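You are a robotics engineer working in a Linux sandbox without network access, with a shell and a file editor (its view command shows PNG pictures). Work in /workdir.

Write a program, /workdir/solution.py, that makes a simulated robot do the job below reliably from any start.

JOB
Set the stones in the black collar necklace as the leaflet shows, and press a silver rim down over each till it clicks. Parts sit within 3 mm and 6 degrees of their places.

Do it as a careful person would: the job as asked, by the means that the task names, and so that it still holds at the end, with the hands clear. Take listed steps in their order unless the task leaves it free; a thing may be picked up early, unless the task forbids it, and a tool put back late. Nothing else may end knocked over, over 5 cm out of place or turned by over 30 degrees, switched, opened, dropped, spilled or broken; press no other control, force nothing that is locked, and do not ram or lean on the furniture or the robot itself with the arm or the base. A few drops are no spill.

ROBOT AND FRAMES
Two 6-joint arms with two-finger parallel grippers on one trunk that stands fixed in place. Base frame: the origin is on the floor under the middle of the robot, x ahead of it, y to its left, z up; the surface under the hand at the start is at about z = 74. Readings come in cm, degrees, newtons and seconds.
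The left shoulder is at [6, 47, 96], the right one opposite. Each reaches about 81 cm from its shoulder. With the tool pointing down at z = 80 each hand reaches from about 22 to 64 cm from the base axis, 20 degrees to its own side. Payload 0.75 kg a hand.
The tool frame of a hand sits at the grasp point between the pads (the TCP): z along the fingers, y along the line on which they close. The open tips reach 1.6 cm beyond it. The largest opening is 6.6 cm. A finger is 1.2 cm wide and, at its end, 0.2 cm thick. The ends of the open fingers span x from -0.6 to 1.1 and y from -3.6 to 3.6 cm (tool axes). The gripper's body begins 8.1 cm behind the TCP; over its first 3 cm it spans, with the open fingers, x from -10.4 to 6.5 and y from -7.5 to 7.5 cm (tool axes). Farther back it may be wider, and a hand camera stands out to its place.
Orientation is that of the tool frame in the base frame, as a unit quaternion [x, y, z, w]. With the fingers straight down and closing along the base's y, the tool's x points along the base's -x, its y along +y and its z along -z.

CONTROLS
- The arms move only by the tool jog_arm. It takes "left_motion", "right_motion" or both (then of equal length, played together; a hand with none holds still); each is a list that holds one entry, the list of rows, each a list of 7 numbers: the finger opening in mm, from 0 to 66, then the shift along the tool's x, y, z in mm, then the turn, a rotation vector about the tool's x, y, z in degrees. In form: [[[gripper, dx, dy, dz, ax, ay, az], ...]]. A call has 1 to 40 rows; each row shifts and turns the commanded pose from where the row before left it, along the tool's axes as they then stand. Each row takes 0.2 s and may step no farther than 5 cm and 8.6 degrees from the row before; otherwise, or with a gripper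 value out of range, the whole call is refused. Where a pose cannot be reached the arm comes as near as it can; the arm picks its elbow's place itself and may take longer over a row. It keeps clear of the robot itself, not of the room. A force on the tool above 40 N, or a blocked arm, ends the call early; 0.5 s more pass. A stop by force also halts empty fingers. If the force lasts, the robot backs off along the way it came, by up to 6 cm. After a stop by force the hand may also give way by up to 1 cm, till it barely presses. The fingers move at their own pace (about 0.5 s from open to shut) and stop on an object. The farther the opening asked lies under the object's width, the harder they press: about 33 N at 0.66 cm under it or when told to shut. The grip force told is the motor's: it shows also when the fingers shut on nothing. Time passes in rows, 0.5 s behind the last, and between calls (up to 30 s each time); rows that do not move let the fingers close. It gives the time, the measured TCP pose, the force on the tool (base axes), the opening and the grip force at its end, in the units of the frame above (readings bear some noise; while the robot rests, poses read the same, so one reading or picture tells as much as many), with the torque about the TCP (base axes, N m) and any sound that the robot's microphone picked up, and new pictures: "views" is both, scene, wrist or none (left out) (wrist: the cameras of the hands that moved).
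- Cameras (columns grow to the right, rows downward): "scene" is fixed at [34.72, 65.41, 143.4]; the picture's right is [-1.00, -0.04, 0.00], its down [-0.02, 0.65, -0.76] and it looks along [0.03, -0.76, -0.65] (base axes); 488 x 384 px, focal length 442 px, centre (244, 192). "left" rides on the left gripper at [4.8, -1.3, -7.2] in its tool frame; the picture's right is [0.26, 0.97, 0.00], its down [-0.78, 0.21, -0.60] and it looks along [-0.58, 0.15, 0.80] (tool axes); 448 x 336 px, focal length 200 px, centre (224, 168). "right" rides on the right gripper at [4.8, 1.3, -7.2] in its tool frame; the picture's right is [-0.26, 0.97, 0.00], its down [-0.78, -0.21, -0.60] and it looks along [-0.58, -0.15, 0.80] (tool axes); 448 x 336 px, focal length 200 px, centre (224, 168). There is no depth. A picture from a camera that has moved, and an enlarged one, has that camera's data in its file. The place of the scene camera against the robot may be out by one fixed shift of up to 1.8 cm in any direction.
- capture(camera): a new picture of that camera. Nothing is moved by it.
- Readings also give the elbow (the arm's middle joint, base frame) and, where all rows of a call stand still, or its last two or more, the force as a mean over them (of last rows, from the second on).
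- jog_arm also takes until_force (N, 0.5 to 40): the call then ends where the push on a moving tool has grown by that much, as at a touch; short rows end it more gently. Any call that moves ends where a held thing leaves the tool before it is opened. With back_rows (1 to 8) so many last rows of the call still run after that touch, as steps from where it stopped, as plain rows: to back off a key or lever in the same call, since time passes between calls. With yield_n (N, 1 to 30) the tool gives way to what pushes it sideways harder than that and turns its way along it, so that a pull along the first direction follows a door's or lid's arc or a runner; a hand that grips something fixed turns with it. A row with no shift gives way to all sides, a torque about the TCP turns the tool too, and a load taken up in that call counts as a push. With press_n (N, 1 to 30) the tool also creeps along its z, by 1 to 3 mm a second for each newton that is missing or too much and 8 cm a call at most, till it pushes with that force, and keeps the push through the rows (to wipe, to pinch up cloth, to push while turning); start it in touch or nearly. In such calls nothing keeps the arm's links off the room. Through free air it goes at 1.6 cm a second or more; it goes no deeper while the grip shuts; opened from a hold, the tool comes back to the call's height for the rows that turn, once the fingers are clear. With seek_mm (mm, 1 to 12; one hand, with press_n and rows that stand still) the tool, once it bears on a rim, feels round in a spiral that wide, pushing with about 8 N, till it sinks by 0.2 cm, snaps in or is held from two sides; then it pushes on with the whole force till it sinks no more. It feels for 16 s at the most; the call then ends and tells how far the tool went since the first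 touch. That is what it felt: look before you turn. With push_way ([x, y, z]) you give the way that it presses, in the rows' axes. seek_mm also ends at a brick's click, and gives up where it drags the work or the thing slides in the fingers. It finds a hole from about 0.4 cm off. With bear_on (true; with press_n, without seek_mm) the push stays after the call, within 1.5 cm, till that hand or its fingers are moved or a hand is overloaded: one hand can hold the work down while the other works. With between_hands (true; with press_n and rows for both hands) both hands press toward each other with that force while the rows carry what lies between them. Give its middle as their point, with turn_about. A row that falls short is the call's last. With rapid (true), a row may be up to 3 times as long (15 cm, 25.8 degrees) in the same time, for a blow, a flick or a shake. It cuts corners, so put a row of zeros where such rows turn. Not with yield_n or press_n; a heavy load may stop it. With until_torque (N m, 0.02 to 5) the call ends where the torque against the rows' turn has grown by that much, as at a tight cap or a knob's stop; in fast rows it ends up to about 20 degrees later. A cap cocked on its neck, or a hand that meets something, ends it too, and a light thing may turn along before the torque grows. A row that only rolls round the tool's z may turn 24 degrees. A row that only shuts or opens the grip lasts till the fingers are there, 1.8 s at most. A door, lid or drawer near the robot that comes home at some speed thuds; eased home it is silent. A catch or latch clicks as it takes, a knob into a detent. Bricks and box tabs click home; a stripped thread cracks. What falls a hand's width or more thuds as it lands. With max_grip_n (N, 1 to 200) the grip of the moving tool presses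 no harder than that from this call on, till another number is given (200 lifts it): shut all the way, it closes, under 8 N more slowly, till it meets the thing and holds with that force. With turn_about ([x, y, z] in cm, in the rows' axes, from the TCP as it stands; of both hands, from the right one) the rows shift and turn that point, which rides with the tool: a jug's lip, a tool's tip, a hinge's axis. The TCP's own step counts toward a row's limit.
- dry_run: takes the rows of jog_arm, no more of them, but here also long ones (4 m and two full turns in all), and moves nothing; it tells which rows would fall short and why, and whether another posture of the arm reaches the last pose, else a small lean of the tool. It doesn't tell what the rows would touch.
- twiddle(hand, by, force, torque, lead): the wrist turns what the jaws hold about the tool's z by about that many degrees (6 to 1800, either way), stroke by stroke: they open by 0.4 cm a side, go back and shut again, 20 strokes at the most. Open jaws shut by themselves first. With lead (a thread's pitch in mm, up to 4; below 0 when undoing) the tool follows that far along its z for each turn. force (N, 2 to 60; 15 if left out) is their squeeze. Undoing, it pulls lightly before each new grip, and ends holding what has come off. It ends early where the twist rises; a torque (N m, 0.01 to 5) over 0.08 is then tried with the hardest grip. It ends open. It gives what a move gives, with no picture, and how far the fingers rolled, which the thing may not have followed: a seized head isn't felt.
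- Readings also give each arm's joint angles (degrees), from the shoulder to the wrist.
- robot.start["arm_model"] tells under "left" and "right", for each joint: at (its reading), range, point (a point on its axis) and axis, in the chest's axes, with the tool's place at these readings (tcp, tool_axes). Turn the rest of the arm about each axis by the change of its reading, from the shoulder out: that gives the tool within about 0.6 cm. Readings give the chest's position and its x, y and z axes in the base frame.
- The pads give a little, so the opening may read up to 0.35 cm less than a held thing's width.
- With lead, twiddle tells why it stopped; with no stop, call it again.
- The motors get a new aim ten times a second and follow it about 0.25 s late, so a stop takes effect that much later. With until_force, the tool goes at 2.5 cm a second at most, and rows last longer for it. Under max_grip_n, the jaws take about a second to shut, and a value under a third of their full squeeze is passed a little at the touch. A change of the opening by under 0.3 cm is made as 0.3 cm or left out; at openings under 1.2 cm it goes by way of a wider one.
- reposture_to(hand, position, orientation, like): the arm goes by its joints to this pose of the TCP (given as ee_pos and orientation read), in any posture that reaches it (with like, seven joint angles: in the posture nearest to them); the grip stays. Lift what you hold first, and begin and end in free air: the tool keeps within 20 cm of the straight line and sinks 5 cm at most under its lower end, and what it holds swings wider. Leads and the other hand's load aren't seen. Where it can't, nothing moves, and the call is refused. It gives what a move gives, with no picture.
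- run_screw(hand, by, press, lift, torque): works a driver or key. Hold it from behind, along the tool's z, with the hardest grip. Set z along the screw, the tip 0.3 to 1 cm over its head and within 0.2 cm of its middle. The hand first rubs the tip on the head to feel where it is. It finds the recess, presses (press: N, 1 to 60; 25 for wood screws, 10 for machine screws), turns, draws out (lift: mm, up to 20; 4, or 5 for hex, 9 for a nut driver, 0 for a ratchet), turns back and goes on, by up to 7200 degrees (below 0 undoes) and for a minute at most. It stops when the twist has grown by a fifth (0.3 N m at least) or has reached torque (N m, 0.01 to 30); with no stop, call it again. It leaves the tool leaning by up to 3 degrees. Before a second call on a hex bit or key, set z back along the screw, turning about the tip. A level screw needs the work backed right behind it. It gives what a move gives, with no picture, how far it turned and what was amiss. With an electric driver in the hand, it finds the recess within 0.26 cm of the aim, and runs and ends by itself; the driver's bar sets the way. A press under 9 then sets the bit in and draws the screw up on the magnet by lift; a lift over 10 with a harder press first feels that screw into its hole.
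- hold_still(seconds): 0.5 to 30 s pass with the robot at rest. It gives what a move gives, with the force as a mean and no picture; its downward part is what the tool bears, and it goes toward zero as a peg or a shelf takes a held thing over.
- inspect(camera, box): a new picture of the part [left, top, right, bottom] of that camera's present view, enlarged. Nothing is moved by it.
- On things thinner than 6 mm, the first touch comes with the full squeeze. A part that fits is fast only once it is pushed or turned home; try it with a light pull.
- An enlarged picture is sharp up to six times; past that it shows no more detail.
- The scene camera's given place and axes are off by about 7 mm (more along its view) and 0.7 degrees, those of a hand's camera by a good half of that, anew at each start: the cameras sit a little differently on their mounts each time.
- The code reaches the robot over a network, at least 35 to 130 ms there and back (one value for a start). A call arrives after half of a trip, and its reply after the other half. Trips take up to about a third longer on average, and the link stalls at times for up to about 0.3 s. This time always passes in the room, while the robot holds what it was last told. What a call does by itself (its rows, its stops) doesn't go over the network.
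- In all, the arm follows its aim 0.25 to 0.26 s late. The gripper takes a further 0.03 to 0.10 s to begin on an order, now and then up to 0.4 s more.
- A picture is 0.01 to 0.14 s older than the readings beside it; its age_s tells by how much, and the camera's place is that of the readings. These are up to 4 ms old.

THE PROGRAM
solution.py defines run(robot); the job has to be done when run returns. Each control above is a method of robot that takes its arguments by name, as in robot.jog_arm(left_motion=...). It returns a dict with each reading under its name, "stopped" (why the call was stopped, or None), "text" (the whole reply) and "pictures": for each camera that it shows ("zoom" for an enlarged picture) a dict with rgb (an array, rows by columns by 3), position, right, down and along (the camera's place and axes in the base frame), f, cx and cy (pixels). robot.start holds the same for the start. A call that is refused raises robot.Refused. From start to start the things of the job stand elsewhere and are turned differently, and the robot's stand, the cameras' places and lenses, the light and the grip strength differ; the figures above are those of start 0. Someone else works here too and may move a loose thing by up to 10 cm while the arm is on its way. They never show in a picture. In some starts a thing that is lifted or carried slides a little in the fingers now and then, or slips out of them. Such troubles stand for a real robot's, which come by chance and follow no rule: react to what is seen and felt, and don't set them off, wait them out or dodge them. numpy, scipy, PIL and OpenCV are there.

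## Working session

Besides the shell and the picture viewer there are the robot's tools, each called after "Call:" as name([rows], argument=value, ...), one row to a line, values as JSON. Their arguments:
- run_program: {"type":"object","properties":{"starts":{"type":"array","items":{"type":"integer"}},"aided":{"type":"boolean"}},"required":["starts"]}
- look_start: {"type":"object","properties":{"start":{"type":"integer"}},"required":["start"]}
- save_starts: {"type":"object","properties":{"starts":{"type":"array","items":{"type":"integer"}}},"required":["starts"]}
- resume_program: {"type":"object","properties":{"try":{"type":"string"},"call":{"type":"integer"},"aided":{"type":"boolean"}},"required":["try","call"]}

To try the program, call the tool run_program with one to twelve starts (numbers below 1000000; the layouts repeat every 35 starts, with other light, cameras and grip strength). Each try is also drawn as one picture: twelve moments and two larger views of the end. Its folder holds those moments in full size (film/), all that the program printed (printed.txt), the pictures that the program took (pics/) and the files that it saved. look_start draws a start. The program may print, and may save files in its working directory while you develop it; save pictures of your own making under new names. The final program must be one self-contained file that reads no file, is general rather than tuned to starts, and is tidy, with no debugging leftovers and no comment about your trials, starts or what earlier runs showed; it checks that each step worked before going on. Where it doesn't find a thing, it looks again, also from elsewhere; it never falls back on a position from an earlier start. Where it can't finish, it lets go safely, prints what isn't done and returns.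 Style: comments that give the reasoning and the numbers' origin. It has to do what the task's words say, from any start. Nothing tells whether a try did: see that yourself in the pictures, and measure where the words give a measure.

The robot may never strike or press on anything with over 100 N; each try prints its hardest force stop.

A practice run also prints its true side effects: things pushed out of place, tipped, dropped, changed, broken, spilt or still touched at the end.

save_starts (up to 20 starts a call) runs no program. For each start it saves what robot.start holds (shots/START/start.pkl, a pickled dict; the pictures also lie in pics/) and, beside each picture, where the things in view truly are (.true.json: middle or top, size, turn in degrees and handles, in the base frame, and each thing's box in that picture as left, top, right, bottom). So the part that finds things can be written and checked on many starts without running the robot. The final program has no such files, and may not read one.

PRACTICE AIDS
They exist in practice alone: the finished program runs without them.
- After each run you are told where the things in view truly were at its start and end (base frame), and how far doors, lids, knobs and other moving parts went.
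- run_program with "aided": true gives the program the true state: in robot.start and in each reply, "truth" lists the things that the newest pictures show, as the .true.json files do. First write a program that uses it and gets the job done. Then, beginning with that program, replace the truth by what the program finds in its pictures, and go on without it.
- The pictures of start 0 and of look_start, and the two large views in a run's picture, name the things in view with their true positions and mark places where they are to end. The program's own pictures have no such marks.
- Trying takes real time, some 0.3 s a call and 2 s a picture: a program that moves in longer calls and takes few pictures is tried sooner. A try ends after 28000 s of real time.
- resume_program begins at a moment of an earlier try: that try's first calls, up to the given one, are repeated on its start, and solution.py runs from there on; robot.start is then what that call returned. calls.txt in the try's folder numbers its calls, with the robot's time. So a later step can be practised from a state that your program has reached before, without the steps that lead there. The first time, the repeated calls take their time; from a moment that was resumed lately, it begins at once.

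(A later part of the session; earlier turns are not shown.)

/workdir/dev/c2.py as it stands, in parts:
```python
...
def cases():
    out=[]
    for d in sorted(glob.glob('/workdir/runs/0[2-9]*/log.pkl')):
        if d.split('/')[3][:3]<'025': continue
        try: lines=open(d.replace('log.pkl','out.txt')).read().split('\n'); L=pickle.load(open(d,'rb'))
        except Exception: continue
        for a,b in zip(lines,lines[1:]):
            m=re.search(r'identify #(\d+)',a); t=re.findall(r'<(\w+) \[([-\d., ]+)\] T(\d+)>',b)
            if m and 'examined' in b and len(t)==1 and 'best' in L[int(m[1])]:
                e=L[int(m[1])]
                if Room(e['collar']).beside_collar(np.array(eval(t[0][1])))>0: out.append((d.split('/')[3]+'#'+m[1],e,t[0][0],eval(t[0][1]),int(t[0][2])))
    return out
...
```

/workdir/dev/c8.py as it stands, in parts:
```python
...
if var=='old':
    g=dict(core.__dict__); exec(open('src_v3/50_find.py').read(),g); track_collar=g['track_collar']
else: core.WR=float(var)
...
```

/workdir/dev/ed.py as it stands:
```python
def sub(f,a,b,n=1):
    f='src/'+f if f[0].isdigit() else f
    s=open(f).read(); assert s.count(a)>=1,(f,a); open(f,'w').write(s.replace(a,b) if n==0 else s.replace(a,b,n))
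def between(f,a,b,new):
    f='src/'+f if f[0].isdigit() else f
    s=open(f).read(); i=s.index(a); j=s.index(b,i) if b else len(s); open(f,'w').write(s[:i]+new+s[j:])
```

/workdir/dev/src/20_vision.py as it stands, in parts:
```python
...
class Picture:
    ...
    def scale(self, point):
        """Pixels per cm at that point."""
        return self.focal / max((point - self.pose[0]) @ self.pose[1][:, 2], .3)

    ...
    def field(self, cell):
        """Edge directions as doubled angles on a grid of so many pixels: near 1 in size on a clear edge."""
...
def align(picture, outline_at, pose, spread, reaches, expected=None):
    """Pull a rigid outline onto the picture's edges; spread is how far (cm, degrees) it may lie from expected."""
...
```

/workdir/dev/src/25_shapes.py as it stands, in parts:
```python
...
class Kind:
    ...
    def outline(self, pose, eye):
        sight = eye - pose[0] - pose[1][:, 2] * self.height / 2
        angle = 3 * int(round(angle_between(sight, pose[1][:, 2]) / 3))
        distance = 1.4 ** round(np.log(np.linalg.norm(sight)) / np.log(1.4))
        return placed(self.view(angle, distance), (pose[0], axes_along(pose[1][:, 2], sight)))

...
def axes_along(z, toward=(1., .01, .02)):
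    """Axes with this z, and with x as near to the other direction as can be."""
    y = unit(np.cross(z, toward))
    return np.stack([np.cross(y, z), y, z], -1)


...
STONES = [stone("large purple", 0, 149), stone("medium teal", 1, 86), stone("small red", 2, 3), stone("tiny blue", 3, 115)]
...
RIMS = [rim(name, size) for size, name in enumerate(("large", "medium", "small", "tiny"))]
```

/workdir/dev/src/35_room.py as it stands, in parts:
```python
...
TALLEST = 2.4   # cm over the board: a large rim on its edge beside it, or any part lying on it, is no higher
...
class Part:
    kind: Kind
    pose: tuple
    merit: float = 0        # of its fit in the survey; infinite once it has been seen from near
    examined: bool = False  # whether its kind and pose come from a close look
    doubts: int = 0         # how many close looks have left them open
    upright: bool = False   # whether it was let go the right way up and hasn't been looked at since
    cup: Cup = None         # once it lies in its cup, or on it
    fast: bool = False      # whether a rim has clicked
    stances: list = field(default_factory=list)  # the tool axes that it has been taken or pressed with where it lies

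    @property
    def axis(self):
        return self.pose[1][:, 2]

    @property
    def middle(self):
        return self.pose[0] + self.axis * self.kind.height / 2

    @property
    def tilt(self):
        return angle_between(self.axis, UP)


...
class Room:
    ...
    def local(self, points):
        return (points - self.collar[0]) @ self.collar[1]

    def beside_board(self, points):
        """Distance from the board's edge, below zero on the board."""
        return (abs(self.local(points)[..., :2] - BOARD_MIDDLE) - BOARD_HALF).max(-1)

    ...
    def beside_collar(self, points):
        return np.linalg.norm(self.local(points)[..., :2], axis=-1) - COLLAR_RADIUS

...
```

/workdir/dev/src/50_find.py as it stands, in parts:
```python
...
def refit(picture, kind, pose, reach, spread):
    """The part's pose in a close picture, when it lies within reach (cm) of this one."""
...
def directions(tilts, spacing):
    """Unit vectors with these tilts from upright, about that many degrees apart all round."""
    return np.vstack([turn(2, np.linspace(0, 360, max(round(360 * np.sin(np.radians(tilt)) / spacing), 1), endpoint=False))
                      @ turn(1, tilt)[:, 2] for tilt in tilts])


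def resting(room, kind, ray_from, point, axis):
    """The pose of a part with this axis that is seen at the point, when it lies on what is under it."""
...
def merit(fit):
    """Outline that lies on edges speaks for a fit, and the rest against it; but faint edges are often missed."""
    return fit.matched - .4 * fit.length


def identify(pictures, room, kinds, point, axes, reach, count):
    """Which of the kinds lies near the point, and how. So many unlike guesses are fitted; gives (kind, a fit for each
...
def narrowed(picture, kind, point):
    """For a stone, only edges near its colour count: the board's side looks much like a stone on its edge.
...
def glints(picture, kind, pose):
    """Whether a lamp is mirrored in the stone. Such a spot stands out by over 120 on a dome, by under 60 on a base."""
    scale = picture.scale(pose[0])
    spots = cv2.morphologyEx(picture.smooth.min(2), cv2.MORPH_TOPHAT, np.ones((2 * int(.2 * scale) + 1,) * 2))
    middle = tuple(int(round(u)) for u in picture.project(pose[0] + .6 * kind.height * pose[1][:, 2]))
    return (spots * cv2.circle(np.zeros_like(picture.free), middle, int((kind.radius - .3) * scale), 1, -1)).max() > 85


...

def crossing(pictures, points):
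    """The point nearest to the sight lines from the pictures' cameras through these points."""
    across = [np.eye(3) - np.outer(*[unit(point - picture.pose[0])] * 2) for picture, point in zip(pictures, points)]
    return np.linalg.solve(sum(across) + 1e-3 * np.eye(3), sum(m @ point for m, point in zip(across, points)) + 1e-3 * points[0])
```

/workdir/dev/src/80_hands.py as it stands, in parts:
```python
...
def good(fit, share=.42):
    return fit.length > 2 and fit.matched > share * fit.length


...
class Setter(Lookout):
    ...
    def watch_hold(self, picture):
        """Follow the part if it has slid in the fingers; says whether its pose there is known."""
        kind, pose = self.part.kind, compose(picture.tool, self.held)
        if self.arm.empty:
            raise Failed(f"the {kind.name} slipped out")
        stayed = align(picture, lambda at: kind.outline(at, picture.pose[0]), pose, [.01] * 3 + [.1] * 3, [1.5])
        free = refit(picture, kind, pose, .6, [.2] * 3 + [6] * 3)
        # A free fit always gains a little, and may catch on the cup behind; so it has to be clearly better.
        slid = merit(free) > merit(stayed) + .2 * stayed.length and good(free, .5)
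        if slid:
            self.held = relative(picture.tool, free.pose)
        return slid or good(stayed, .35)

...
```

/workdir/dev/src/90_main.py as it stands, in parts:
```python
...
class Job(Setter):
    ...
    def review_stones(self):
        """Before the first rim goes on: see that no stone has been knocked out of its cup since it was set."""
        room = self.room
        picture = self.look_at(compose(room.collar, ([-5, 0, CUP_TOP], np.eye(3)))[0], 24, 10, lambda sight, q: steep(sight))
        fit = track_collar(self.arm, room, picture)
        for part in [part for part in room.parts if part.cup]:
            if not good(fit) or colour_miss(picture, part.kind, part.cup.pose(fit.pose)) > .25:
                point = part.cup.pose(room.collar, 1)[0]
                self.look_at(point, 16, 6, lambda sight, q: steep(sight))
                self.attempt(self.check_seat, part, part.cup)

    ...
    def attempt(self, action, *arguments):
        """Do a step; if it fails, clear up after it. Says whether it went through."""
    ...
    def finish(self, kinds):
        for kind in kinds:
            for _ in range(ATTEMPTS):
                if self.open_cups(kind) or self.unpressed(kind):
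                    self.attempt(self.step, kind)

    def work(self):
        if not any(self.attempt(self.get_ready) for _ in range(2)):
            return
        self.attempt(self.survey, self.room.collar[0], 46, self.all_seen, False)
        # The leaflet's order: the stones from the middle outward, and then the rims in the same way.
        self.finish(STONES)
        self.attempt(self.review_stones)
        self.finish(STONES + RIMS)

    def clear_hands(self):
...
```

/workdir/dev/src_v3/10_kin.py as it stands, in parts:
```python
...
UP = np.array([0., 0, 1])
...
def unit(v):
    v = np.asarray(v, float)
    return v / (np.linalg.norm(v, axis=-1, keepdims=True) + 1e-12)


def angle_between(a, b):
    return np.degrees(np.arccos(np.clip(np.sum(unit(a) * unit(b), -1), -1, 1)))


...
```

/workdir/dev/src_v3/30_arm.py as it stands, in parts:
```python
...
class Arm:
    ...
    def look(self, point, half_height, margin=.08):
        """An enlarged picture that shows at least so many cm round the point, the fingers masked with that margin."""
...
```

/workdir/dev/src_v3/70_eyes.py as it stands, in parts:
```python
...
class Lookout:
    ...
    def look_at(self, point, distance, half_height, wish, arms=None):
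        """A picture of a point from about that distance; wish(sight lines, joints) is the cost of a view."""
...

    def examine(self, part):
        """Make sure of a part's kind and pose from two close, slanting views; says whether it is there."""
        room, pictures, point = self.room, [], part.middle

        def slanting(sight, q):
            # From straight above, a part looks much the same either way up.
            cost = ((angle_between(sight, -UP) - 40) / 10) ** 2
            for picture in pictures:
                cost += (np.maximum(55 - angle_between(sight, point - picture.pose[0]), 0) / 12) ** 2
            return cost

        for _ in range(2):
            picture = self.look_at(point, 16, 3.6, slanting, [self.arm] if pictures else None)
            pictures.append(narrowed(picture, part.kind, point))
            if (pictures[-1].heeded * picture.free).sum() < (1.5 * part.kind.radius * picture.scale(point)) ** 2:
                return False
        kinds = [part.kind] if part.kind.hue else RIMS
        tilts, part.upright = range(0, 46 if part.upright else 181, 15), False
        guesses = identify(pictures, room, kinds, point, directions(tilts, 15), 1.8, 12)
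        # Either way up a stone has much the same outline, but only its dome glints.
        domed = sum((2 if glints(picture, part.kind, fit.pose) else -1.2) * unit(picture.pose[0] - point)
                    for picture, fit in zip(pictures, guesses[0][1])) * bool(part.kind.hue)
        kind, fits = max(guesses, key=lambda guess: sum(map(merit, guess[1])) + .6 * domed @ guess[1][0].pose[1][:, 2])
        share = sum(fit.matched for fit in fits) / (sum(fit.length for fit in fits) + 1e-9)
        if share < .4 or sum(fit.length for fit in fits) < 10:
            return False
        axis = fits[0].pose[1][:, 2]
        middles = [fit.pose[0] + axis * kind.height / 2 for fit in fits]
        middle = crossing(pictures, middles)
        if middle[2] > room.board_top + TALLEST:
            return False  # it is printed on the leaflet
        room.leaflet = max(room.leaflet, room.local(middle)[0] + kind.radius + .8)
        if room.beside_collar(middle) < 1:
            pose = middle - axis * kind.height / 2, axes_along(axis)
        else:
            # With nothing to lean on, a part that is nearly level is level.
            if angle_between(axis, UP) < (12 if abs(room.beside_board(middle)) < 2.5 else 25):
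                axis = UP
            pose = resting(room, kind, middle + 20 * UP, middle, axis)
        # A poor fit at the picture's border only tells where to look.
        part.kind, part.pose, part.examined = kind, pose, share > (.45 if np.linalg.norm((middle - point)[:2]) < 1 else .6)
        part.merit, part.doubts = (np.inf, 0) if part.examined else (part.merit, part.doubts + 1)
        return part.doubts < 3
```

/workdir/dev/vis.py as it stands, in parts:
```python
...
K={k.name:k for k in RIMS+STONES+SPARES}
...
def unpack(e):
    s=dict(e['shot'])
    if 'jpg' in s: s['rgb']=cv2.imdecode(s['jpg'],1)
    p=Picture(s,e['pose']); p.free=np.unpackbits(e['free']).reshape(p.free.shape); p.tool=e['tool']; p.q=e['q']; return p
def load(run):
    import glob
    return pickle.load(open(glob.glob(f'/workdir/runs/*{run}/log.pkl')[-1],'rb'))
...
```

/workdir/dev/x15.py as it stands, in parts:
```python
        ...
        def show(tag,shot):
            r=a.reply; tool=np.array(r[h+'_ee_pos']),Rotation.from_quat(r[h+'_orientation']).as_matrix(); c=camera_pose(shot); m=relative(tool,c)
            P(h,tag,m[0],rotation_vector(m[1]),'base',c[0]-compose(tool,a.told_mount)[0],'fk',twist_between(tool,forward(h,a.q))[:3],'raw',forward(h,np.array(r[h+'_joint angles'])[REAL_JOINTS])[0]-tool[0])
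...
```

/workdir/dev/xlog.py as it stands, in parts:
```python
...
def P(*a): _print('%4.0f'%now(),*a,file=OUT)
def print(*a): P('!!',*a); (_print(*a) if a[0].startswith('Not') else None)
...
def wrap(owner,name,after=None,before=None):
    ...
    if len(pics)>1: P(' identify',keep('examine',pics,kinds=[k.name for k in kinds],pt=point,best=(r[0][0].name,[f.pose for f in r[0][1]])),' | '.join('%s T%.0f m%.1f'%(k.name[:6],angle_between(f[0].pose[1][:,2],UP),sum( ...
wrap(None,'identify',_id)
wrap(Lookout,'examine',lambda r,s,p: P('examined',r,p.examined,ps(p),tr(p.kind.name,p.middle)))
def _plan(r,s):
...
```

```bash
cd /workdir/dev; python3 - <<'E'
from ed import *
between('70_eyes.py','    def examine(self, part):',None,'''    def examine(self, part):
        """Make sure of a part's kind and pose from two close, slanting views; says whether it may be there."""
        room, pictures, point = self.room, [], part.middle

        def slanting(sight, q):
            # From straight above, a part looks much the same either way up.
            cost = ((angle_between(sight, -UP) - 40) / 10) ** 2 + sum(4 * (angle_between(sight, old) < 25) for old in part.sights)
            for picture in pictures:
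                cost += (np.maximum(55 - angle_between(sight, point - picture.pose[0]), 0) / 12) ** 2
            return cost

        for _ in range(2):
            picture = self.look_at(point, 16, 4, slanting, [self.arm] if pictures else None)
            pictures.append(narrowed(picture, part.kind, point))
            part.sights.append(point - picture.pose[0])
            if (pictures[-1].heeded * picture.free).sum() < (1.5 * part.kind.radius * picture.scale(point)) ** 2:
                return False
        tilts, part.upright = range(0, 46 if part.upright else 181, 15), False
        kind, fits, lead = recognise(pictures, room, [part.kind] if part.kind.hue else RIMS, point, tilts)
        share = sum(fit.matched for fit in fits) / max(sum(fit.length for fit in fits), 12)
        axis = fits[0].pose[1][:, 2]
        middle = crossing(pictures, [fit.pose[0] + axis * kind.height / 2 for fit in fits])
        if share < .33 or middle[2] > room.board_top + TALLEST:
            return False  # there is nothing, or it is printed on the leaflet
        if room.beside_collar(middle) < 1:
            pose = middle - axis * kind.height / 2, axes_along(axis)
        else:
            # With nothing to lean on, a part that is nearly level is level.
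            if angle_between(axis, UP) < (12 if abs(room.beside_board(middle)) < 2.5 else 25):
                axis = UP
            pose = resting(room, kind, middle + 20 * UP, middle, axis)
        part.kind, part.pose = kind, pose
        # A bare rim mirrors the board, so that only some 0.4 of its outline may show. A poor fit off the pictures'
        # middle only tells where to look.
        if share > .6 or (share > (.38 if lead > 2 else .5) and np.linalg.norm((middle - point)[:2]) < 1):
            part.examined, part.merit, part.sights = True, np.inf, []
            room.leaflet = max(room.leaflet, room.local(middle)[0] + kind.radius + .8)
        return len(part.sights) < 6
''')
sub('35_room.py','''    doubts: int = 0         # how many close looks have left them open
''','')
sub('35_room.py','''    stances: list''','''    sights: list = field(default_factory=list)   # the sight lines of close looks that left doubt
    stances: list''')
sub('50_find.py','''def crossing(''','''def recognise(pictures, room, kinds, point, tilts):
    """The part in two close pictures: its kind, its fits, and their lead in merit over any other kind or pose."""
    guesses = identify(pictures, room, kinds, point, directions(tilts, 15), 1.8, 12)
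    # Either way up a stone has much the same outline, but only its dome glints.
    domed = np.zeros(3)
    for picture, fit in zip(pictures, guesses[0][1]) if kinds[0].hue else ():
        domed += (1.5 if glints(picture, kinds[0], fit.pose) else -.8) * unit(picture.pose[0] - point)

    def worth(guess):
        one, other = (fit.pose for fit in guess[1])
        # The arm's errors part the two places by up to 0.7 cm.
        return sum(map(merit, guess[1])) + domed @ one[1][:, 2] - 3 * max(np.linalg.norm(one[0] - other[0]) - .7, 0)

    kind, fits = best = max(guesses, key=worth)
    rivals = [worth(guess) for guess in guesses
              if guess[0] is not kind or angle_between(guess[1][0].pose[1][:, 2], fits[0].pose[1][:, 2]) > 25]
    return kind, fits, worth(best) - max(rivals, default=0)


def crossing(''')
sub('xlog.py',"wrap(None,'identify',_id)","wrap(None,'identify',_id)\nwrap(None,'recognise',lambda r,*a: P('  recognised',r[0].name,'T%.0f lead %.1f'%(angle_between(r[1][0].pose[1][:,2],UP),r[2])))")
sub('c2.py',"for a,b in zip(lines,lines[1:]):","lines=[l for l in lines if 'recognised' not in l]\n        for a,b in zip(lines,lines[1:]):")
E
python3 c6.py new; python3 - <<'E'
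import sys; sys.path.insert(0,'/workdir/dev')
from vis import *
import glob
r={}
for d in sorted(glob.glob('/workdir/runs/027*/log.pkl')):
    for e in pickle.load(open(d,'rb')):
        if e['tag'] in('watch','sits','take'):
            k=K[e['kind']]; p=unpack(e['pics'][0])
            if e['tag']=='watch':
                st=align(p,lambda at:k.outline(at,p.pose[0]),e['prior'],[.01]*3+[.1]*3,[1.5]); fr=refit(p,k,e['prior'],.6,[.2]*3+[6]*3)
                r.setdefault(('stayed',bool(k.hue)),[]).append(st.matched/st.length); r.setdefault(('gain',bool(k.hue)),[]).append((merit(fr)-merit(st))/st.length)
            else:
                f=refit(p,k,e['prior'],*((.8,[.4,.4,.1,5,5,5]) if e['tag']=='sits' else (1.6,[.4]*3+[3]*3))); r.setdefault((e['tag'],bool(k.hue)),[]).append(f.matched/max(f.length,.1))
for k,v in r.items(): print(k,len(v),np.percentile(v,[0,1,2,5,25,50,75,95,98,100]).round(2))
E
```

```text
new stone 75 
 mean [ 0.14   0.141  0.001 -0.006  0.66   0.851  0.86 ] 
 std  [0.071 0.07  0.022 0.028 0.35  0.048 0.043] 
 min  [-0.092 -0.078 -0.062 -0.099  0.124  0.74   0.763] 
 max  [0.273 0.29  0.05  0.061 1.788 0.952 0.954]
new rim 78 
 mean [ 0.175  0.13  -0.045  0.074  1.135  0.676  0.596] 
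 std  [0.131 0.128 0.059 0.078 0.661 0.049 0.059] 
 min  [-0.408 -0.507 -0.205 -0.128  0.135  0.477  0.407] 
 max  [0.381 0.397 0.097 0.234 3.182 0.757 0.697]
('take', True) 100 [0.08 0.08 0.61 0.65 0.81 0.86 0.89 0.92 0.93 0.95]
('stayed', True) 244 [0.54 0.58 0.6  0.63 0.76 0.82 0.85 0.9  0.92 0.96]
('gain', True) 244 [-0.35 -0.27 -0.23 -0.18 -0.    0.02  0.05  0.1   0.13  0.21]
('take', False) 111 [0.11 0.51 0.53 0.56 0.65 0.69 0.72 0.74 0.81 0.91]
('stayed', False) 273 [0.35 0.39 0.42 0.48 0.62 0.68 0.75 0.79 0.82 0.85]
('gain', False) 273 [-0.1  -0.02 -0.01 -0.01  0.01  0.03  0.06  0.2   0.27  0.34]
('sits', False) 78 [0.57 0.59 0.6  0.65 0.73 0.76 0.79 0.82 0.83 0.84]
```

```bash
cd /workdir/dev; python3 - <<'E'
from ed import *
sub('80_hands.py','return slid or good(stayed, .35)','return slid or good(stayed, .3)')
sub('90_main.py','"""Before the first rim goes on: see that no stone has been knocked out of its cup since it was set."""','"""Before rims go on: see that no bare stone has been knocked out of its cup since it was set."""')
sub('90_main.py','for part in [part for part in room.parts if part.cup]:','for part in [part for part in room.parts if part.cup and sum(other.cup is part.cup for other in room.parts) == 1]:')
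sub('90_main.py','''        self.attempt(self.review_stones)
        self.finish(STONES + RIMS)
''','''        for kind in RIMS:
            self.attempt(self.review_stones)
            self.finish(STONES + [kind])
''')
E
./build.sh xlog.py; cat > rep.sh <<'E'
#!/bin/bash
# short report of a run's logs
for d in /workdir/runs/$1_start*; do echo "== ${d##*/} $(tail -1 $d/out.txt | cut -c1-60)"; grep -E "LAY|!!|HALT|SITS False|NOWAY|examined (False|True False)|tips False|Error" $d/out.txt | sed 's/Trying again: //' | cut -c1-${2:-130}; done
E
chmod +x rep.sh
```

```text
(no output)
```

Call:
run_program(starts=[4,5,6,8,9,11,14,18,19,20,22,23], aided=true)

```text
start 4: the program ran to its end; ended at 1016 s after 658 calls; force stops 0; side effects: none; picture: runs/028_start4/film.png
truly, at the start (base frame, cm): large purple stone middle [37.7, 11.7, 75.8], turned 2.0 degrees; medium teal stone middle [53.6, 18.2, 75.7], turned 140.0 degrees; medium teal stone middle [41.5, 32.9, 75.7], turned -166.0 degrees; small red stone middle [57.2, 24.1, 75.7], turned 20.0 degrees; small red stone middle [52.8, 25.3, 75.7], turned 159.0 degrees; tiny blue stone middle [50.7, 36.7, 74.5], turned 112.0 degrees; tiny blue stone middle [29.7, 22.6, 74.5], turned -63.0 degrees; large silver rim middle [58.9, 18.0, 75.5], turned 156.0 degrees; medium silver rim middle [42.5, -23.8, 75.1], turned 0.0 degrees; medium silver rim middle [27.3, -6.9, 74.4], turned -98.0 degrees; small silver rim middle [33.2, -13.5, 74.4], turned 49.0 degrees; small silver rim middle [58.0, -12.6, 75.5], turned 48.0 degrees; tiny silver rim middle [52.1, -10.4, 75.5], turned -155.0 degrees; tiny silver rim middle [54.8, -24.5, 74.4], turned -13.0 degrees; medium yellow stone middle [41.0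, 23.8, 75.7], turned -90.0 degrees; black collar necklace middle [50.2, 5.0, 75.5], turned -90.0 degrees
truly, at the end (base frame, cm): large purple stone middle [44.2, 4.8, 76.2], turned 165.0 degrees; medium teal stone middle [45.1, 1.2, 76.1], turned 180.0 degrees; medium teal stone middle [45.0, 8.4, 76.1], turned 30.0 degrees; small red stone middle [47.4, -1.3, 76.1], turned 50.0 degrees; small red stone middle [47.1, 11.1, 76.1], turned 128.0 degrees; tiny blue stone middle [49.8, 12.5, 76.0], turned -55.0 degrees; tiny blue stone middle [50.1, -2.6, 76.0], turned -168.0 degrees; large silver rim middle [44.2, 4.8, 75.9], turned 85.0 degrees; medium silver rim middle [45.0, 8.4, 75.9], turned 144.0 degrees; medium silver rim middle [45.1, 1.3, 75.9], turned 136.0 degrees; small silver rim middle [47.3, -1.3, 75.9], turned -62.0 degrees; small silver rim middle [47.1, 11.1, 75.9], turned 32.0 degrees; tiny silver rim middle [49.8, 12.5, 75.9], turned 90.0 degrees; tiny silver rim middle [50.1, -2.6, 75.9], turned -90.0 degrees; medium yellow stone middle [41.0, 23.8, 75.7], turned -90.0 degrees; small green stone middle [54.0, 29.1, 75.7], turned -90.0 degrees

start 5: the program ran to its end; ended at 925 s after 595 calls; force stops 0; side effects: none; picture: runs/028_start5/film.png
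truly, at the start (base frame, cm): large purple stone middle [56.8, 23.6, 75.8], turned -131.0 degrees; medium teal stone middle [41.7, 27.2, 75.7], turned 174.0 degrees; medium teal stone middle [50.7, -7.8, 75.7], turned -24.0 degrees; small red stone middle [50.1, 38.6, 74.6], turned 87.0 degrees; small red stone middle [34.0, 28.8, 74.6], turned -2.0 degrees; tiny blue stone middle [43.6, 14.6, 75.6], turned 116.0 degrees; tiny blue stone middle [35.9, 24.2, 74.5], turned -21.0 degrees; large silver rim middle [53.1, -25.6, 74.4], turned 112.0 degrees; medium silver rim middle [35.5, 9.0, 74.4], turned 77.0 degrees; medium silver rim middle [36.6, 14.8, 74.4], turned -155.0 degrees; small silver rim middle [38.7, -2.5, 74.4], turned 53.0 degrees; small silver rim middle [59.4, -23.6, 75.2], turned -25.0 degrees; tiny silver rim middle [50.3, -16.1, 75.5], turned -22.0 degrees; tiny silver rim middle [26.4, -8.3, 74.4], turned 171.0 degrees; medium yellow stone middle [46.0, 23.8, 75.7], turned -90.0 degrees; small green stone middle [59.0, 29.1, 75.7], turned -90.0 degrees
truly, at the end (base frame, cm): large purple stone middle [49.3, 4.7, 76.2], turned -153.0 degrees; medium teal stone middle [49.9, 8.4, 76.1], turned 50.0 degrees; small red stone middle [52.0, 11.1, 76.1], turned -22.0 degrees; small red stone middle [52.5, -1.3, 76.1], turned -146.0 degrees; tiny blue stone middle [55.3, -2.6, 76.0], turned -135.0 degrees; large silver rim middle [49.2, 4.8, 75.9], turned 91.0 degrees; medium silver rim middle [50.2, 1.2, 75.9], turned -90.0 degrees; medium silver rim middle [49.9, 8.4, 75.9], turned 39.0 degrees; small silver rim middle [51.9, 11.1, 75.9], turned -12.0 degrees; small silver rim middle [52.5, -1.3, 75.9], turned 144.0 degrees; tiny silver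 rim middle [55.3, -2.6, 75.9], turned -122.0 degrees; tiny silver rim middle [54.6, 12.6, 75.9], turned -74.0 degrees; medium yellow stone middle [46.0, 23.8, 75.7], turned -90.0 degrees; small green stone middle [59.0, 29.2, 75.7], turned -90.0 degrees

start 6: the program ran to its end; ended at 1003 s after 650 calls; force stops 0; side effects: none; picture: runs/028_start6/film.png
truly, at the start (base frame, cm): large purple stone middle [55.0, 36.9, 74.7], turned 58.0 degrees; medium teal stone middle [44.2, 42.1, 74.6], turned 144.0 degrees; medium teal stone middle [44.4, 31.8, 75.7], turned 45.0 degrees; small red stone middle [65.4, 29.6, 75.7], turned -67.0 degrees; small red stone middle [55.1, 23.8, 75.7], turned -18.0 degrees; tiny blue stone middle [37.2, 27.7, 74.5], turned -43.0 degrees; tiny blue stone middle [35.5, 13.7, 74.5], turned -119.0 degrees; large silver rim middle [36.1, -1.3, 74.4], turned 92.0 degrees; medium silver rim middle [40.9, -14.1, 75.2], turned -129.0 degrees; medium silver rim middle [61.4, -11.9, 75.5], turned -54.0 degrees; small silver rim middle [47.9, -18.4, 75.5], turned -172.0 degrees; small silver rim middle [47.9, -27.5, 74.4], turned 51.0 degrees; tiny silver rim middle [57.2, 19.6, 75.5], turned 10.0 degrees; tiny silver rim middle [63.2, -19.3, 75.5], turned -36.0 degrees; medium yellow stone middle [46.0, 23.8, 75.7], turned -90.0 degrees; small green stone middle [59.0, 29.1, 75.7], turned -90.0 degrees
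truly, at the end (base frame, cm): large purple stone middle [49.1, 5.0, 76.2], turned -113.0 degrees; medium teal stone middle [50.0, 8.6, 76.1], turned 23.0 degrees; medium teal stone middle [49.9, 1.5, 76.1], turned 127.0 degrees; small red stone middle [52.1, 11.2, 76.1], turned -150.0 degrees; small red stone middle [52.0, -1.2, 76.1], turned 64.0 degrees; tiny blue stone middle [54.9, 12.6, 76.0], turned 130.0 degrees; tiny blue stone middle [54.7, -2.7, 76.0], turned 176.0 degrees; large silver rim middle [49.1, 5.1, 75.9], turned 105.0 degrees; medium silver rim middle [49.9, 1.5, 75.9], turned 110.0 degrees; medium silver rim middle [50.0, 8.6, 75.9], turned 141.0 degrees; small silver rim middle [52.1, 11.2, 75.9], turned -96.0 degrees; small silver rim middle [51.9, -1.2, 75.9], turned -23.0 degrees; tiny silver rim middle [54.9, 12.6, 75.9], turned 75.0 degrees; tiny silver rim middle [54.7, -2.6, 75.9], turned -16.0 degrees; medium yellow stone middle [45.9, 23.7, 75.7], turned -90.0 degrees; small green stone middle [58.9, 29.0, 75.7], turned -90.0 degrees

start 8: the program ran to its end; ended at 822 s after 539 calls; force stops 0; side effects: none; picture: runs/028_start8/film.png
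truly, at the start (base frame, cm): large purple stone middle [53.3, 10.2, 75.8], turned 101.0 degrees; medium teal stone middle [38.7, -5.7, 75.7], turned -1.0 degrees; medium teal stone middle [28.0, 17.1, 74.6], turned -151.0 degrees; small red stone middle [45.7, 31.7, 74.6], turned -41.0 degrees; small red stone middle [30.2, 4.4, 74.6], turned -131.0 degrees; tiny blue stone middle [34.6, 2.5, 74.5], turned 58.0 degrees; tiny blue stone middle [57.5, 20.0, 75.6], turned 152.0 degrees; large silver rim middle [41.2, -18.9, 75.5], turned -78.0 degrees; medium silver rim middle [47.5, -39.8, 74.4], turned 125.0 degrees; medium silver rim middle [35.8, -30.5, 75.2], turned -173.0 degrees; small silver rim middle [53.6, -33.6, 75.2], turned -72.0 degrees; small silver rim middle [39.7, 8.2, 75.5], turned 61.0 degrees; tiny silver rim middle [52.7, -39.4, 74.4], turned 162.0 degrees; tiny silver rim middle [26.8, -11.9, 74.4], turned 133.0 degrees; medium yellow stone middle [41.0, 13.8, 75.7], turned -90.0 degrees; black collar necklace middle [50.2, -5.0, 75.5], turned -90.0 degrees
truly, at the end (base frame, cm): large purple stone middle [44.1, -5.2, 76.2], turned 96.0 degrees; medium teal stone middle [45.1, -8.8, 76.1], turned -8.0 degrees; medium teal stone middle [44.9, -1.6, 76.1], turned -14.0 degrees; small red stone middle [46.9, 1.1, 76.1], turned -139.0 degrees; small red stone middle [47.3, -11.3, 76.1], turned 116.0 degrees; tiny blue stone middle [50.1, -12.6, 76.0], turned 153.0 degrees; tiny blue stone middle [49.6, 2.5, 76.0], turned 55.0 degrees; large silver rim middle [44.1, -5.2, 75.9], turned 113.0 degrees; medium silver rim middle [45.1, -8.8, 75.9], turned 67.0 degrees; medium silver rim middle [44.9, -1.6, 75.9], turned 90.0 degrees; small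 silver rim middle [47.3, -11.3, 75.9], turned -32.0 degrees; small silver rim middle [46.9, 1.0, 75.9], turned -81.0 degrees; tiny silver rim middle [50.1, -12.7, 75.9], turned -92.0 degrees; tiny silver rim middle [49.6, 2.5, 75.9], turned -25.0 degrees; medium yellow stone middle [41.0, 13.8, 75.7], turned -90.0 degrees; small green stone middle [54.0, 19.1, 75.7], turned -90.0 degrees

start 9: the program ran to its end; ended at 1050 s after 611 calls; force stops 0; side effects: none; picture: runs/028_start9/film.png
truly, at the start (base frame, cm): large purple stone middle [56.4, 27.2, 75.8], turned -32.0 degrees; medium teal stone middle [51.0, 30.3, 75.7], turned -73.0 degrees; medium teal stone middle [55.1, 22.0, 75.7], turned -139.0 degrees; small red stone middle [58.0, 40.9, 74.6], turned 88.0 degrees; small red stone middle [53.7, 35.4, 74.6], turned -64.0 degrees; tiny blue stone middle [47.3, 22.5, 75.6], turned 80.0 degrees; tiny blue stone middle [48.9, 38.7, 74.5], turned -170.0 degrees; large silver rim middle [47.3, -23.4, 75.1], turned 117.0 degrees; medium silver rim middle [61.5, 22.0, 75.5], turned 65.0 degrees; small silver rim middle [45.9, 0.1, 75.2], turned 82.0 degrees; small silver rim middle [40.3, -6.3, 74.4], turned 115.0 degrees; tiny silver rim middle [38.2, -13.7, 74.4], turned 168.0 degrees; tiny silver rim middle [68.0, -17.2, 75.5], turned -35.0 degrees; black collar necklace middle [60.2, 5.0, 75.5], turned -90.0 degrees; medium yellow stone middle [51.0, 23.8, 75.7], turned -90.0 degrees; collar stone board middle [58.5, 5.0, 74.8], turned -90.0 degrees
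truly, at the end (base frame, cm): large purple stone middle [54.1, 5.3, 76.2], turned 64.0 degrees; medium teal stone middle [55.2, 8.8, 76.1], turned 51.0 degrees; medium teal stone middle [54.8, 1.7, 76.1], turned -54.0 degrees; small red stone middle [57.4, 11.4, 76.1], turned -26.0 degrees; small red stone middle [56.9, -1.0, 76.1], turned 2.0 degrees; tiny blue stone middle [59.5, -2.5, 76.0], turned 103.0 degrees; tiny blue stone middle [60.1, 12.7, 76.0], turned 10.0 degrees; large silver rim middle [54.1, 5.3, 75.9], turned -80.0 degrees; medium silver rim middle [54.9, 1.7, 75.9], turned 6.0 degrees; medium silver rim middle [55.1, 8.9, 75.9], turned -34.0 degrees; small silver rim middle [57.4, 11.4, 75.9], turned -106.0 degrees; small silver rim middle [56.9, -1.0, 75.9], turned 102.0 degrees; tiny silver rim middle [60.2, 12.7, 75.9], turned -118.0 degrees; tiny silver rim middle [59.6, -2.5, 75.9], turned 16.0 degrees; medium yellow stone middle [51.0, 23.8, 75.7], turned -90.0 degrees; small green stone middle [64.0, 29.1, 75.7], turned -90.0 degrees

start 11: the program ran to its end; ended at 997 s after 639 calls; force stops 1, the hardest at 40 N; side effects: none; picture: runs/028_start11/film.png
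truly, at the start (base frame, cm): large purple stone middle [44.6, 27.5, 74.7], turned -92.0 degrees; medium teal stone middle [62.9, 16.4, 75.7], turned 60.0 degrees; medium teal stone middle [62.0, 7.9, 75.7], turned 31.0 degrees; small red stone middle [31.8, 2.1, 74.6], turned -167.0 degrees; small red stone middle [42.3, -2.2, 75.7], turned 94.0 degrees; tiny blue stone middle [46.2, 21.2, 75.6], turned 165.0 degrees; tiny blue stone middle [42.2, 19.8, 75.6], turned 137.0 degrees; large silver rim middle [52.2, -33.5, 75.3], turned 37.0 degrees; medium silver rim middle [43.5, 3.5, 75.5], turned -128.0 degrees; medium silver rim middle [51.3, -39.2, 74.4], turned 166.0 degrees; small silver rim middle [57.6, -27.9, 75.5], turned -164.0 degrees; small silver rim middle [34.7, 8.5, 74.4], turned -48.0 degrees; tiny silver rim middle [31.9, -10.7, 74.4], turned 123.0 degrees; tiny silver rim middle [37.9, -30.3, 74.4], turned 110.0 degrees; medium yellow stone middle [46.0, 13.8, 75.7], turned -90.0 degrees; black collar necklace middle [55.2, -5.0, 75.5], turned -90.0 degrees
truly, at the end (base frame, cm): large purple stone middle [49.1, -5.2, 76.2], turned -12.0 degrees; medium teal stone middle [49.9, -1.6, 76.1], turned 42.0 degrees; medium teal stone middle [50.1, -8.7, 76.1], turned 2.0 degrees; small red stone middle [51.9, 1.1, 76.1], turned -61.0 degrees; small red stone middle [52.3, -11.3, 76.1], turned 19.0 degrees; tiny blue stone middle [54.6, 2.6, 76.0], turned 19.0 degrees; tiny blue stone middle [55.1, -12.6, 76.0], turned 146.0 degrees; large silver rim middle [49.1, -5.2, 75.9], turned -18.0 degrees; medium silver rim middle [49.9, -1.6, 75.9], turned -85.0 degrees; medium silver rim middle [50.1, -8.8, 75.9], turned 20.0 degrees; small silver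 rim middle [52.3, -11.3, 75.9], turned -166.0 degrees; small silver rim middle [51.9, 1.1, 75.9], turned -114.0 degrees; tiny silver rim middle [54.6, 2.6, 75.9], turned -158.0 degrees; tiny silver rim middle [55.1, -12.6, 75.9], turned -167.0 degrees; medium yellow stone middle [46.0, 13.8, 75.7], turned -90.0 degrees; small green stone middle [59.0, 19.1, 75.7], turned -90.0 degrees

start 14: the program ran to its end; ended at 860 s after 565 calls; force stops 0; side effects: none; picture: runs/028_start14/film.png
truly, at the start (base frame, cm): large purple stone middle [44.9, 29.4, 74.7], turned -132.0 degrees; medium teal stone middle [40.3, 24.6, 75.7], turned 155.0 degrees; medium teal stone middle [30.7, 19.7, 74.6], turned 117.0 degrees; small red stone middle [39.7, 33.5, 74.6], turned -149.0 degrees; small red stone middle [27.7, 4.2, 74.6], turned -134.0 degrees; tiny blue stone middle [59.2, 17.9, 75.6], turned 3.0 degrees; tiny blue stone middle [25.6, 13.7, 74.5], turned -43.0 degrees; large silver rim middle [35.6, -14.1, 75.1], turned -89.0 degrees; medium silver rim middle [37.5, -1.9, 75.5], turned -65.0 degrees; medium silver rim middle [45.0, -25.9, 75.5], turned 165.0 degrees; small silver rim middle [47.3, -15.6, 75.5], turned 88.0 degrees; small silver rim middle [59.0, -23.1, 75.5], turned -39.0 degrees; tiny silver rim middle [38.3, -7.1, 75.5], turned 70.0 degrees; tiny silver rim middle [42.6, -32.6, 74.4], turned -160.0 degrees; black collar necklace middle [50.2, 0.0, 75.5], turned -90.0 degrees; collar stone board middle [48.5, 0.0, 74.8], turned -90.0 degrees
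truly, at the end (base frame, cm): large purple stone middle [44.1, -0.3, 76.2], turned -123.0 degrees; medium teal stone middle [44.8, 3.4, 76.1], turned -9.0 degrees; medium teal stone middle [45.1, -3.8, 76.1], turned -145.0 degrees; small red stone middle [46.9, 6.0, 76.1], turned -71.0 degrees; small red stone middle [47.3, -6.3, 76.1], turned 138.0 degrees; tiny blue stone middle [49.5, 7.5, 76.0], turned -2.0 degrees; large silver rim middle [44.1, -0.3, 75.9], turned 106.0 degrees; medium silver rim middle [44.8, 3.4, 75.9], turned -49.0 degrees; medium silver rim middle [45.1, -3.8, 75.9], turned -4.0 degrees; small silver rim middle [46.9, 6.0, 75.9], turned -162.0 degrees; small silver rim middle [47.3, -6.3, 75.9], turned -117.0 degrees; tiny silver rim middle [49.6, 7.5, 75.9], turned 147.0 degrees; tiny silver rim middle [50.1, -7.6, 75.9], turned 55.0 degrees; medium yellow stone middle [41.0, 18.8, 75.7], turned -90.0 degrees; small green stone middle [54.0, 24.1, 75.7], turned -90.0 degrees

start 18: the program ran to its end; ended at 1320 s after 808 calls; force stops 0; side effects: none; picture: runs/028_start18/film.png
truly, at the start (base frame, cm): large purple stone middle [69.2, 30.9, 75.8], turned 78.0 degrees; medium teal stone middle [38.2, 29.2, 74.6], turned -136.0 degrees; medium teal stone middle [38.8, 23.5, 74.6], turned 75.0 degrees; small red stone middle [56.8, 25.8, 75.7], turned -147.0 degrees; small red stone middle [70.4, 24.7, 75.7], turned 93.0 degrees; tiny blue stone middle [51.6, 18.9, 75.6], turned 36.0 degrees; tiny blue stone middle [47.5, 8.6, 75.6], turned -144.0 degrees; large silver rim middle [40.1, 9.2, 74.4], turned -157.0 degrees; medium silver rim middle [53.0, -21.9, 75.5], turned 69.0 degrees; medium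 silver rim middle [37.6, 0.5, 74.4], turned -115.0 degrees; small silver rim middle [46.0, -4.0, 75.2], turned -52.0 degrees; small silver rim middle [51.9, -16.6, 75.5], turned -13.0 degrees; tiny silver rim middle [61.0, -15.0, 75.5], turned 21.0 degrees; tiny silver rim middle [58.2, -27.0, 74.4], turned -28.0 degrees; medium yellow stone middle [51.0, 23.8, 75.7], turned -90.0 degrees; black collar necklace middle [60.2, 5.0, 75.5], turned -90.0 degrees
truly, at the end (base frame, cm): large purple stone middle [54.2, 5.0, 76.2], turned 63.0 degrees; medium teal stone middle [55.1, 8.6, 76.1], turned 111.0 degrees; medium teal stone middle [55.0, 1.4, 76.1], turned -8.0 degrees; small red stone middle [57.2, 11.2, 76.1], turned -60.0 degrees; small red stone middle [57.1, -1.2, 76.1], turned 52.0 degrees; tiny blue stone middle [60.0, 12.6, 76.0], turned -30.0 degrees; tiny blue stone middle [59.8, -2.6, 76.0], turned -124.0 degrees; large silver rim middle [54.1, 5.0, 75.9], turned 116.0 degrees; medium silver rim middle [55.0, 1.4, 75.9], turned -19.0 degrees; medium silver rim middle [55.0, 8.6, 75.9], turned -111.0 degrees; small silver rim middle [57.2, 11.1, 75.9], turned 110.0 degrees; small silver rim middle [57.1, -1.2, 75.9], turned -83.0 degrees; tiny silver rim middle [59.8, -2.7, 75.9], turned 26.0 degrees; tiny silver rim middle [59.9, 12.5, 75.9], turned 66.0 degrees; medium yellow stone middle [51.0, 23.8, 75.7], turned -90.0 degrees; small green stone middle [64.0, 29.1, 75.7], turned -90.0 degrees

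start 19: the program ran to its end; ended at 944 s after 628 calls; force stops 0; side effects: none; picture: runs/028_start19/film.png
truly, at the start (base frame, cm): large purple stone middle [59.2, 29.6, 75.8], turned 178.0 degrees; medium teal stone middle [36.9, 29.3, 75.7], turned -33.0 degrees; medium teal stone middle [27.9, 24.1, 74.6], turned -158.0 degrees; small red stone middle [51.8, 36.3, 74.6], turned -75.0 degrees; small red stone middle [40.6, 40.0, 74.6], turned 26.0 degrees; tiny blue stone middle [58.6, -11.6, 75.6], turned 59.0 degrees; tiny blue stone middle [42.9, 17.8, 75.6], turned -128.0 degrees; large silver rim middle [43.2, -33.6, 74.4], turned -132.0 degrees; medium silver rim middle [53.8, -28.3, 74.4], turned -72.0 degrees; medium silver rim middle [49.9, -21.8, 75.5], turned -76.0 degrees; small silver rim middle [46.3, -26.9, 74.4], turned 85.0 degrees; small silver rim middle [38.2, 14.2, 75.5], turned 11.0 degrees; tiny silver rim middle [35.9, -10.2, 75.1], turned -146.0 degrees; tiny silver rim middle [50.9, -12.8, 75.5], turned -99.0 degrees; medium yellow stone middle [41.0, 23.8, 75.7], turned -90.0 degrees; black collar necklace middle [50.2, 5.0, 75.5], turned -90.0 degrees
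truly, at the end (base frame, cm): large purple stone middle [44.2, 4.9, 76.2], turned 144.0 degrees; medium teal stone middle [45.0, 8.6, 76.1], turned 106.0 degrees; medium teal stone middle [45.1, 1.4, 76.1], turned 29.0 degrees; small red stone middle [47.3, -1.2, 76.1], turned 107.0 degrees; small red stone middle [47.1, 11.2, 76.1], turned 125.0 degrees; tiny blue stone middle [49.8, 12.6, 76.0], turned -37.0 degrees; large silver rim middle [44.2, 4.9, 75.9], turned 125.0 degrees; medium silver rim middle [45.1, 1.4, 75.9], turned 80.0 degrees; medium silver rim middle [45.0, 8.5, 75.9], turned -64.0 degrees; small silver rim middle [47.3, -1.2, 75.9], turned 71.0 degrees; small silver rim middle [47.1, 11.2, 75.9], turned 156.0 degrees; tiny silver rim middle [49.8, 12.6, 75.9], turned 8.0 degrees; tiny silver rim middle [50.1, -2.6, 75.9], turned -92.0 degrees; medium yellow stone middle [41.0, 23.8, 75.7], turned -90.0 degrees; small green stone middle [54.0, 29.1, 75.7], turned -90.0 degrees

start 20: the program ran to its end; ended at 1068 s after 711 calls; force stops 0; side effects: none; picture: runs/028_start20/film.png
truly, at the start (base frame, cm): large purple stone middle [54.9, 12.0, 75.8], turned -143.0 degrees; medium teal stone middle [39.6, 1.8, 75.7], turned -75.0 degrees; medium teal stone middle [34.1, 10.1, 74.6], turned -172.0 degrees; small red stone middle [48.7, 16.1, 75.7], turned 109.0 degrees; small red stone middle [40.0, 25.2, 74.6], turned 78.0 degrees; tiny blue stone middle [33.9, 6.3, 74.5], turned -173.0 degrees; tiny blue stone middle [30.2, 12.6, 74.5], turned -142.0 degrees; large silver rim middle [47.5, -18.5, 75.5], turned -90.0 degrees; medium silver rim middle [30.6, -9.5, 74.4], turned -168.0 degrees; medium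 silver rim middle [37.6, -15.7, 75.5], turned -43.0 degrees; small silver rim middle [53.9, -33.5, 75.3], turned 73.0 degrees; small silver rim middle [45.4, -25.1, 75.5], turned -20.0 degrees; tiny silver rim middle [54.6, -25.0, 75.5], turned 12.0 degrees; tiny silver rim middle [59.3, -17.8, 75.5], turned 179.0 degrees; medium yellow stone middle [41.0, 13.8, 75.7], turned -90.0 degrees; small green stone middle [54.0, 19.1, 75.7], turned -90.0 degrees
truly, at the end (base frame, cm): large purple stone middle [44.2, -5.1, 76.2], turned -104.0 degrees; medium teal stone middle [44.9, -1.5, 76.1], turned -28.0 degrees; medium teal stone middle [45.1, -8.7, 76.1], turned 150.0 degrees; small red stone middle [47.3, -11.2, 76.1], turned 162.0 degrees; small red stone middle [47.0, 1.1, 76.1], turned -115.0 degrees; tiny blue stone middle [50.1, -12.6, 76.0], turned 78.0 degrees; tiny blue stone middle [49.7, 2.6, 76.0], turned 110.0 degrees; large silver rim middle [44.2, -5.2, 75.9], turned 70.0 degrees; medium silver rim middle [45.0, -1.6, 75.9], turned -6.0 degrees; medium silver rim middle [45.2, -8.7, 75.9], turned -92.0 degrees; small silver rim middle [47.0, 1.1, 75.9], turned -15.0 degrees; small silver rim middle [47.4, -11.3, 75.9], turned -57.0 degrees; tiny silver rim middle [50.1, -12.6, 75.9], turned 84.0 degrees; tiny silver rim middle [49.7, 2.6, 75.9], turned -129.0 degrees; medium yellow stone middle [41.0, 13.8, 75.7], turned -90.0 degrees; small green stone middle [54.0, 19.1, 75.7], turned -90.0 degrees

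start 22: the program ran to its end; ended at 1190 s after 764 calls; force stops 0; side effects: none; picture: runs/028_start22/film.png
truly, at the start (base frame, cm): large purple stone middle [38.4, 20.6, 74.7], turned 143.0 degrees; medium teal stone middle [47.5, 31.9, 74.6], turned -22.0 degrees; medium teal stone middle [62.6, 20.1, 75.7], turned -78.0 degrees; small red stone middle [33.0, 6.6, 74.6], turned -157.0 degrees; small red stone middle [53.7, 24.8, 75.7], turned -23.0 degrees; tiny blue stone middle [41.9, 30.2, 74.5], turned 34.0 degrees; tiny blue stone middle [38.5, 13.7, 74.5], turned 18.0 degrees; large silver rim middle [41.6, -28.8, 75.0], turned 171.0 degrees; medium silver rim middle [34.1, -7.3, 74.4], turned -29.0 degrees; medium silver rim middle [53.2, -23.5, 75.5], turned 77.0 degrees; small silver rim middle [62.3, -26.7, 75.5], turned -141.0 degrees; small silver rim middle [58.2, -13.5, 75.5], turned 145.0 degrees; tiny silver rim middle [38.3, -19.4, 74.4], turned -122.0 degrees; tiny silver rim middle [48.7, -32.5, 74.4], turned 29.0 degrees; medium yellow stone middle [46.0, 18.8, 75.7], turned -90.0 degrees; black collar necklace middle [55.2, 0.0, 75.5], turned -90.0 degrees
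truly, at the end (base frame, cm): large purple stone middle [49.1, 0.1, 76.2], turned -9.0 degrees; medium teal stone middle [50.0, 3.7, 76.1], turned 57.0 degrees; medium teal stone middle [50.0, -3.5, 76.1], turned -55.0 degrees; small red stone middle [52.0, -6.1, 76.1], turned 177.0 degrees; small red stone middle [52.2, 6.3, 76.1], turned -156.0 degrees; tiny blue stone middle [54.9, 7.6, 76.0], turned 153.0 degrees; tiny blue stone middle [54.8, -7.5, 76.0], turned -22.0 degrees; large silver rim middle [49.1, 0.1, 75.9], turned -5.0 degrees; medium silver rim middle [50.0, 3.7, 75.9], turned -30.0 degrees; medium silver rim middle [49.9, -3.5, 75.9], turned 32.0 degrees; small silver rim middle [52.0, -6.1, 75.9], turned -109.0 degrees; small silver rim middle [52.2, 6.2, 75.9], turned -76.0 degrees; tiny silver rim middle [54.9, 7.6, 75.9], turned -49.0 degrees; tiny silver rim middle [54.8, -7.6, 75.9], turned -130.0 degrees; medium yellow stone middle [46.0, 18.8, 75.7], turned -90.0 degrees; small green stone middle [59.0, 24.1, 75.7], turned -90.0 degrees

start 23: the program ran to its end; ended at 949 s after 638 calls; force stops 0; side effects: none; picture: runs/028_start23/film.png
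truly, at the start (base frame, cm): large purple stone middle [42.0, -9.8, 74.7], turned -108.0 degrees; medium teal stone middle [51.9, 34.3, 74.6], turned 157.0 degrees; medium teal stone middle [41.0, 10.5, 74.6], turned -114.0 degrees; small red stone middle [35.1, 19.4, 74.6], turned -25.0 degrees; small red stone middle [49.0, 6.9, 75.7], turned -159.0 degrees; tiny blue stone middle [52.9, -12.3, 75.6], turned 53.0 degrees; tiny blue stone middle [34.3, 10.2, 74.5], turned 65.0 degrees; large silver rim middle [52.4, -28.5, 75.3], turned -129.0 degrees; medium silver rim middle [63.7, -19.2, 75.5], turned -109.0 degrees; medium silver rim middle [43.5, -21.7, 74.4], turned -55.0 degrees; small silver rim middle [64.8, -30.9, 74.4], turned 38.0 degrees; small silver rim middle [58.4, -23.9, 75.5], turned -103.0 degrees; tiny silver rim middle [63.6, 12.7, 75.5], turned -180.0 degrees; tiny silver rim middle [47.2, -0.4, 75.5], turned 132.0 degrees; medium yellow stone middle [51.0, 18.8, 75.7], turned -90.0 degrees; black collar necklace middle [60.2, 0.0, 75.5], turned -90.0 degrees
truly, at the end (base frame, cm): large purple stone middle [54.1, -0.1, 76.2], turned -32.0 degrees; medium teal stone middle [55.0, 3.4, 76.1], turned -75.0 degrees; medium teal stone middle [55.1, -3.7, 76.1], turned -178.0 degrees; small red stone middle [57.0, 6.1, 76.1], turned -129.0 degrees; small red stone middle [57.2, -6.3, 76.1], turned -178.0 degrees; tiny blue stone middle [59.9, -7.7, 76.0], turned 62.0 degrees; tiny blue stone middle [59.8, 7.5, 76.0], turned -34.0 degrees; large silver rim middle [54.2, -0.1, 75.9], turned 9.0 degrees; medium silver rim middle [55.0, 3.5, 75.9], turned -117.0 degrees; medium silver rim middle [55.1, -3.7, 75.9], turned 62.0 degrees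; small silver rim middle [57.2, -6.3, 75.9], turned 62.0 degrees; small silver rim middle [57.1, 6.1, 75.9], turned 86.0 degrees; tiny silver rim middle [59.8, 7.5, 75.9], turned -125.0 degrees; tiny silver rim middle [60.0, -7.7, 75.9], turned 127.0 degrees; medium yellow stone middle [51.0, 18.8, 75.7], turned -90.0 degrees
```

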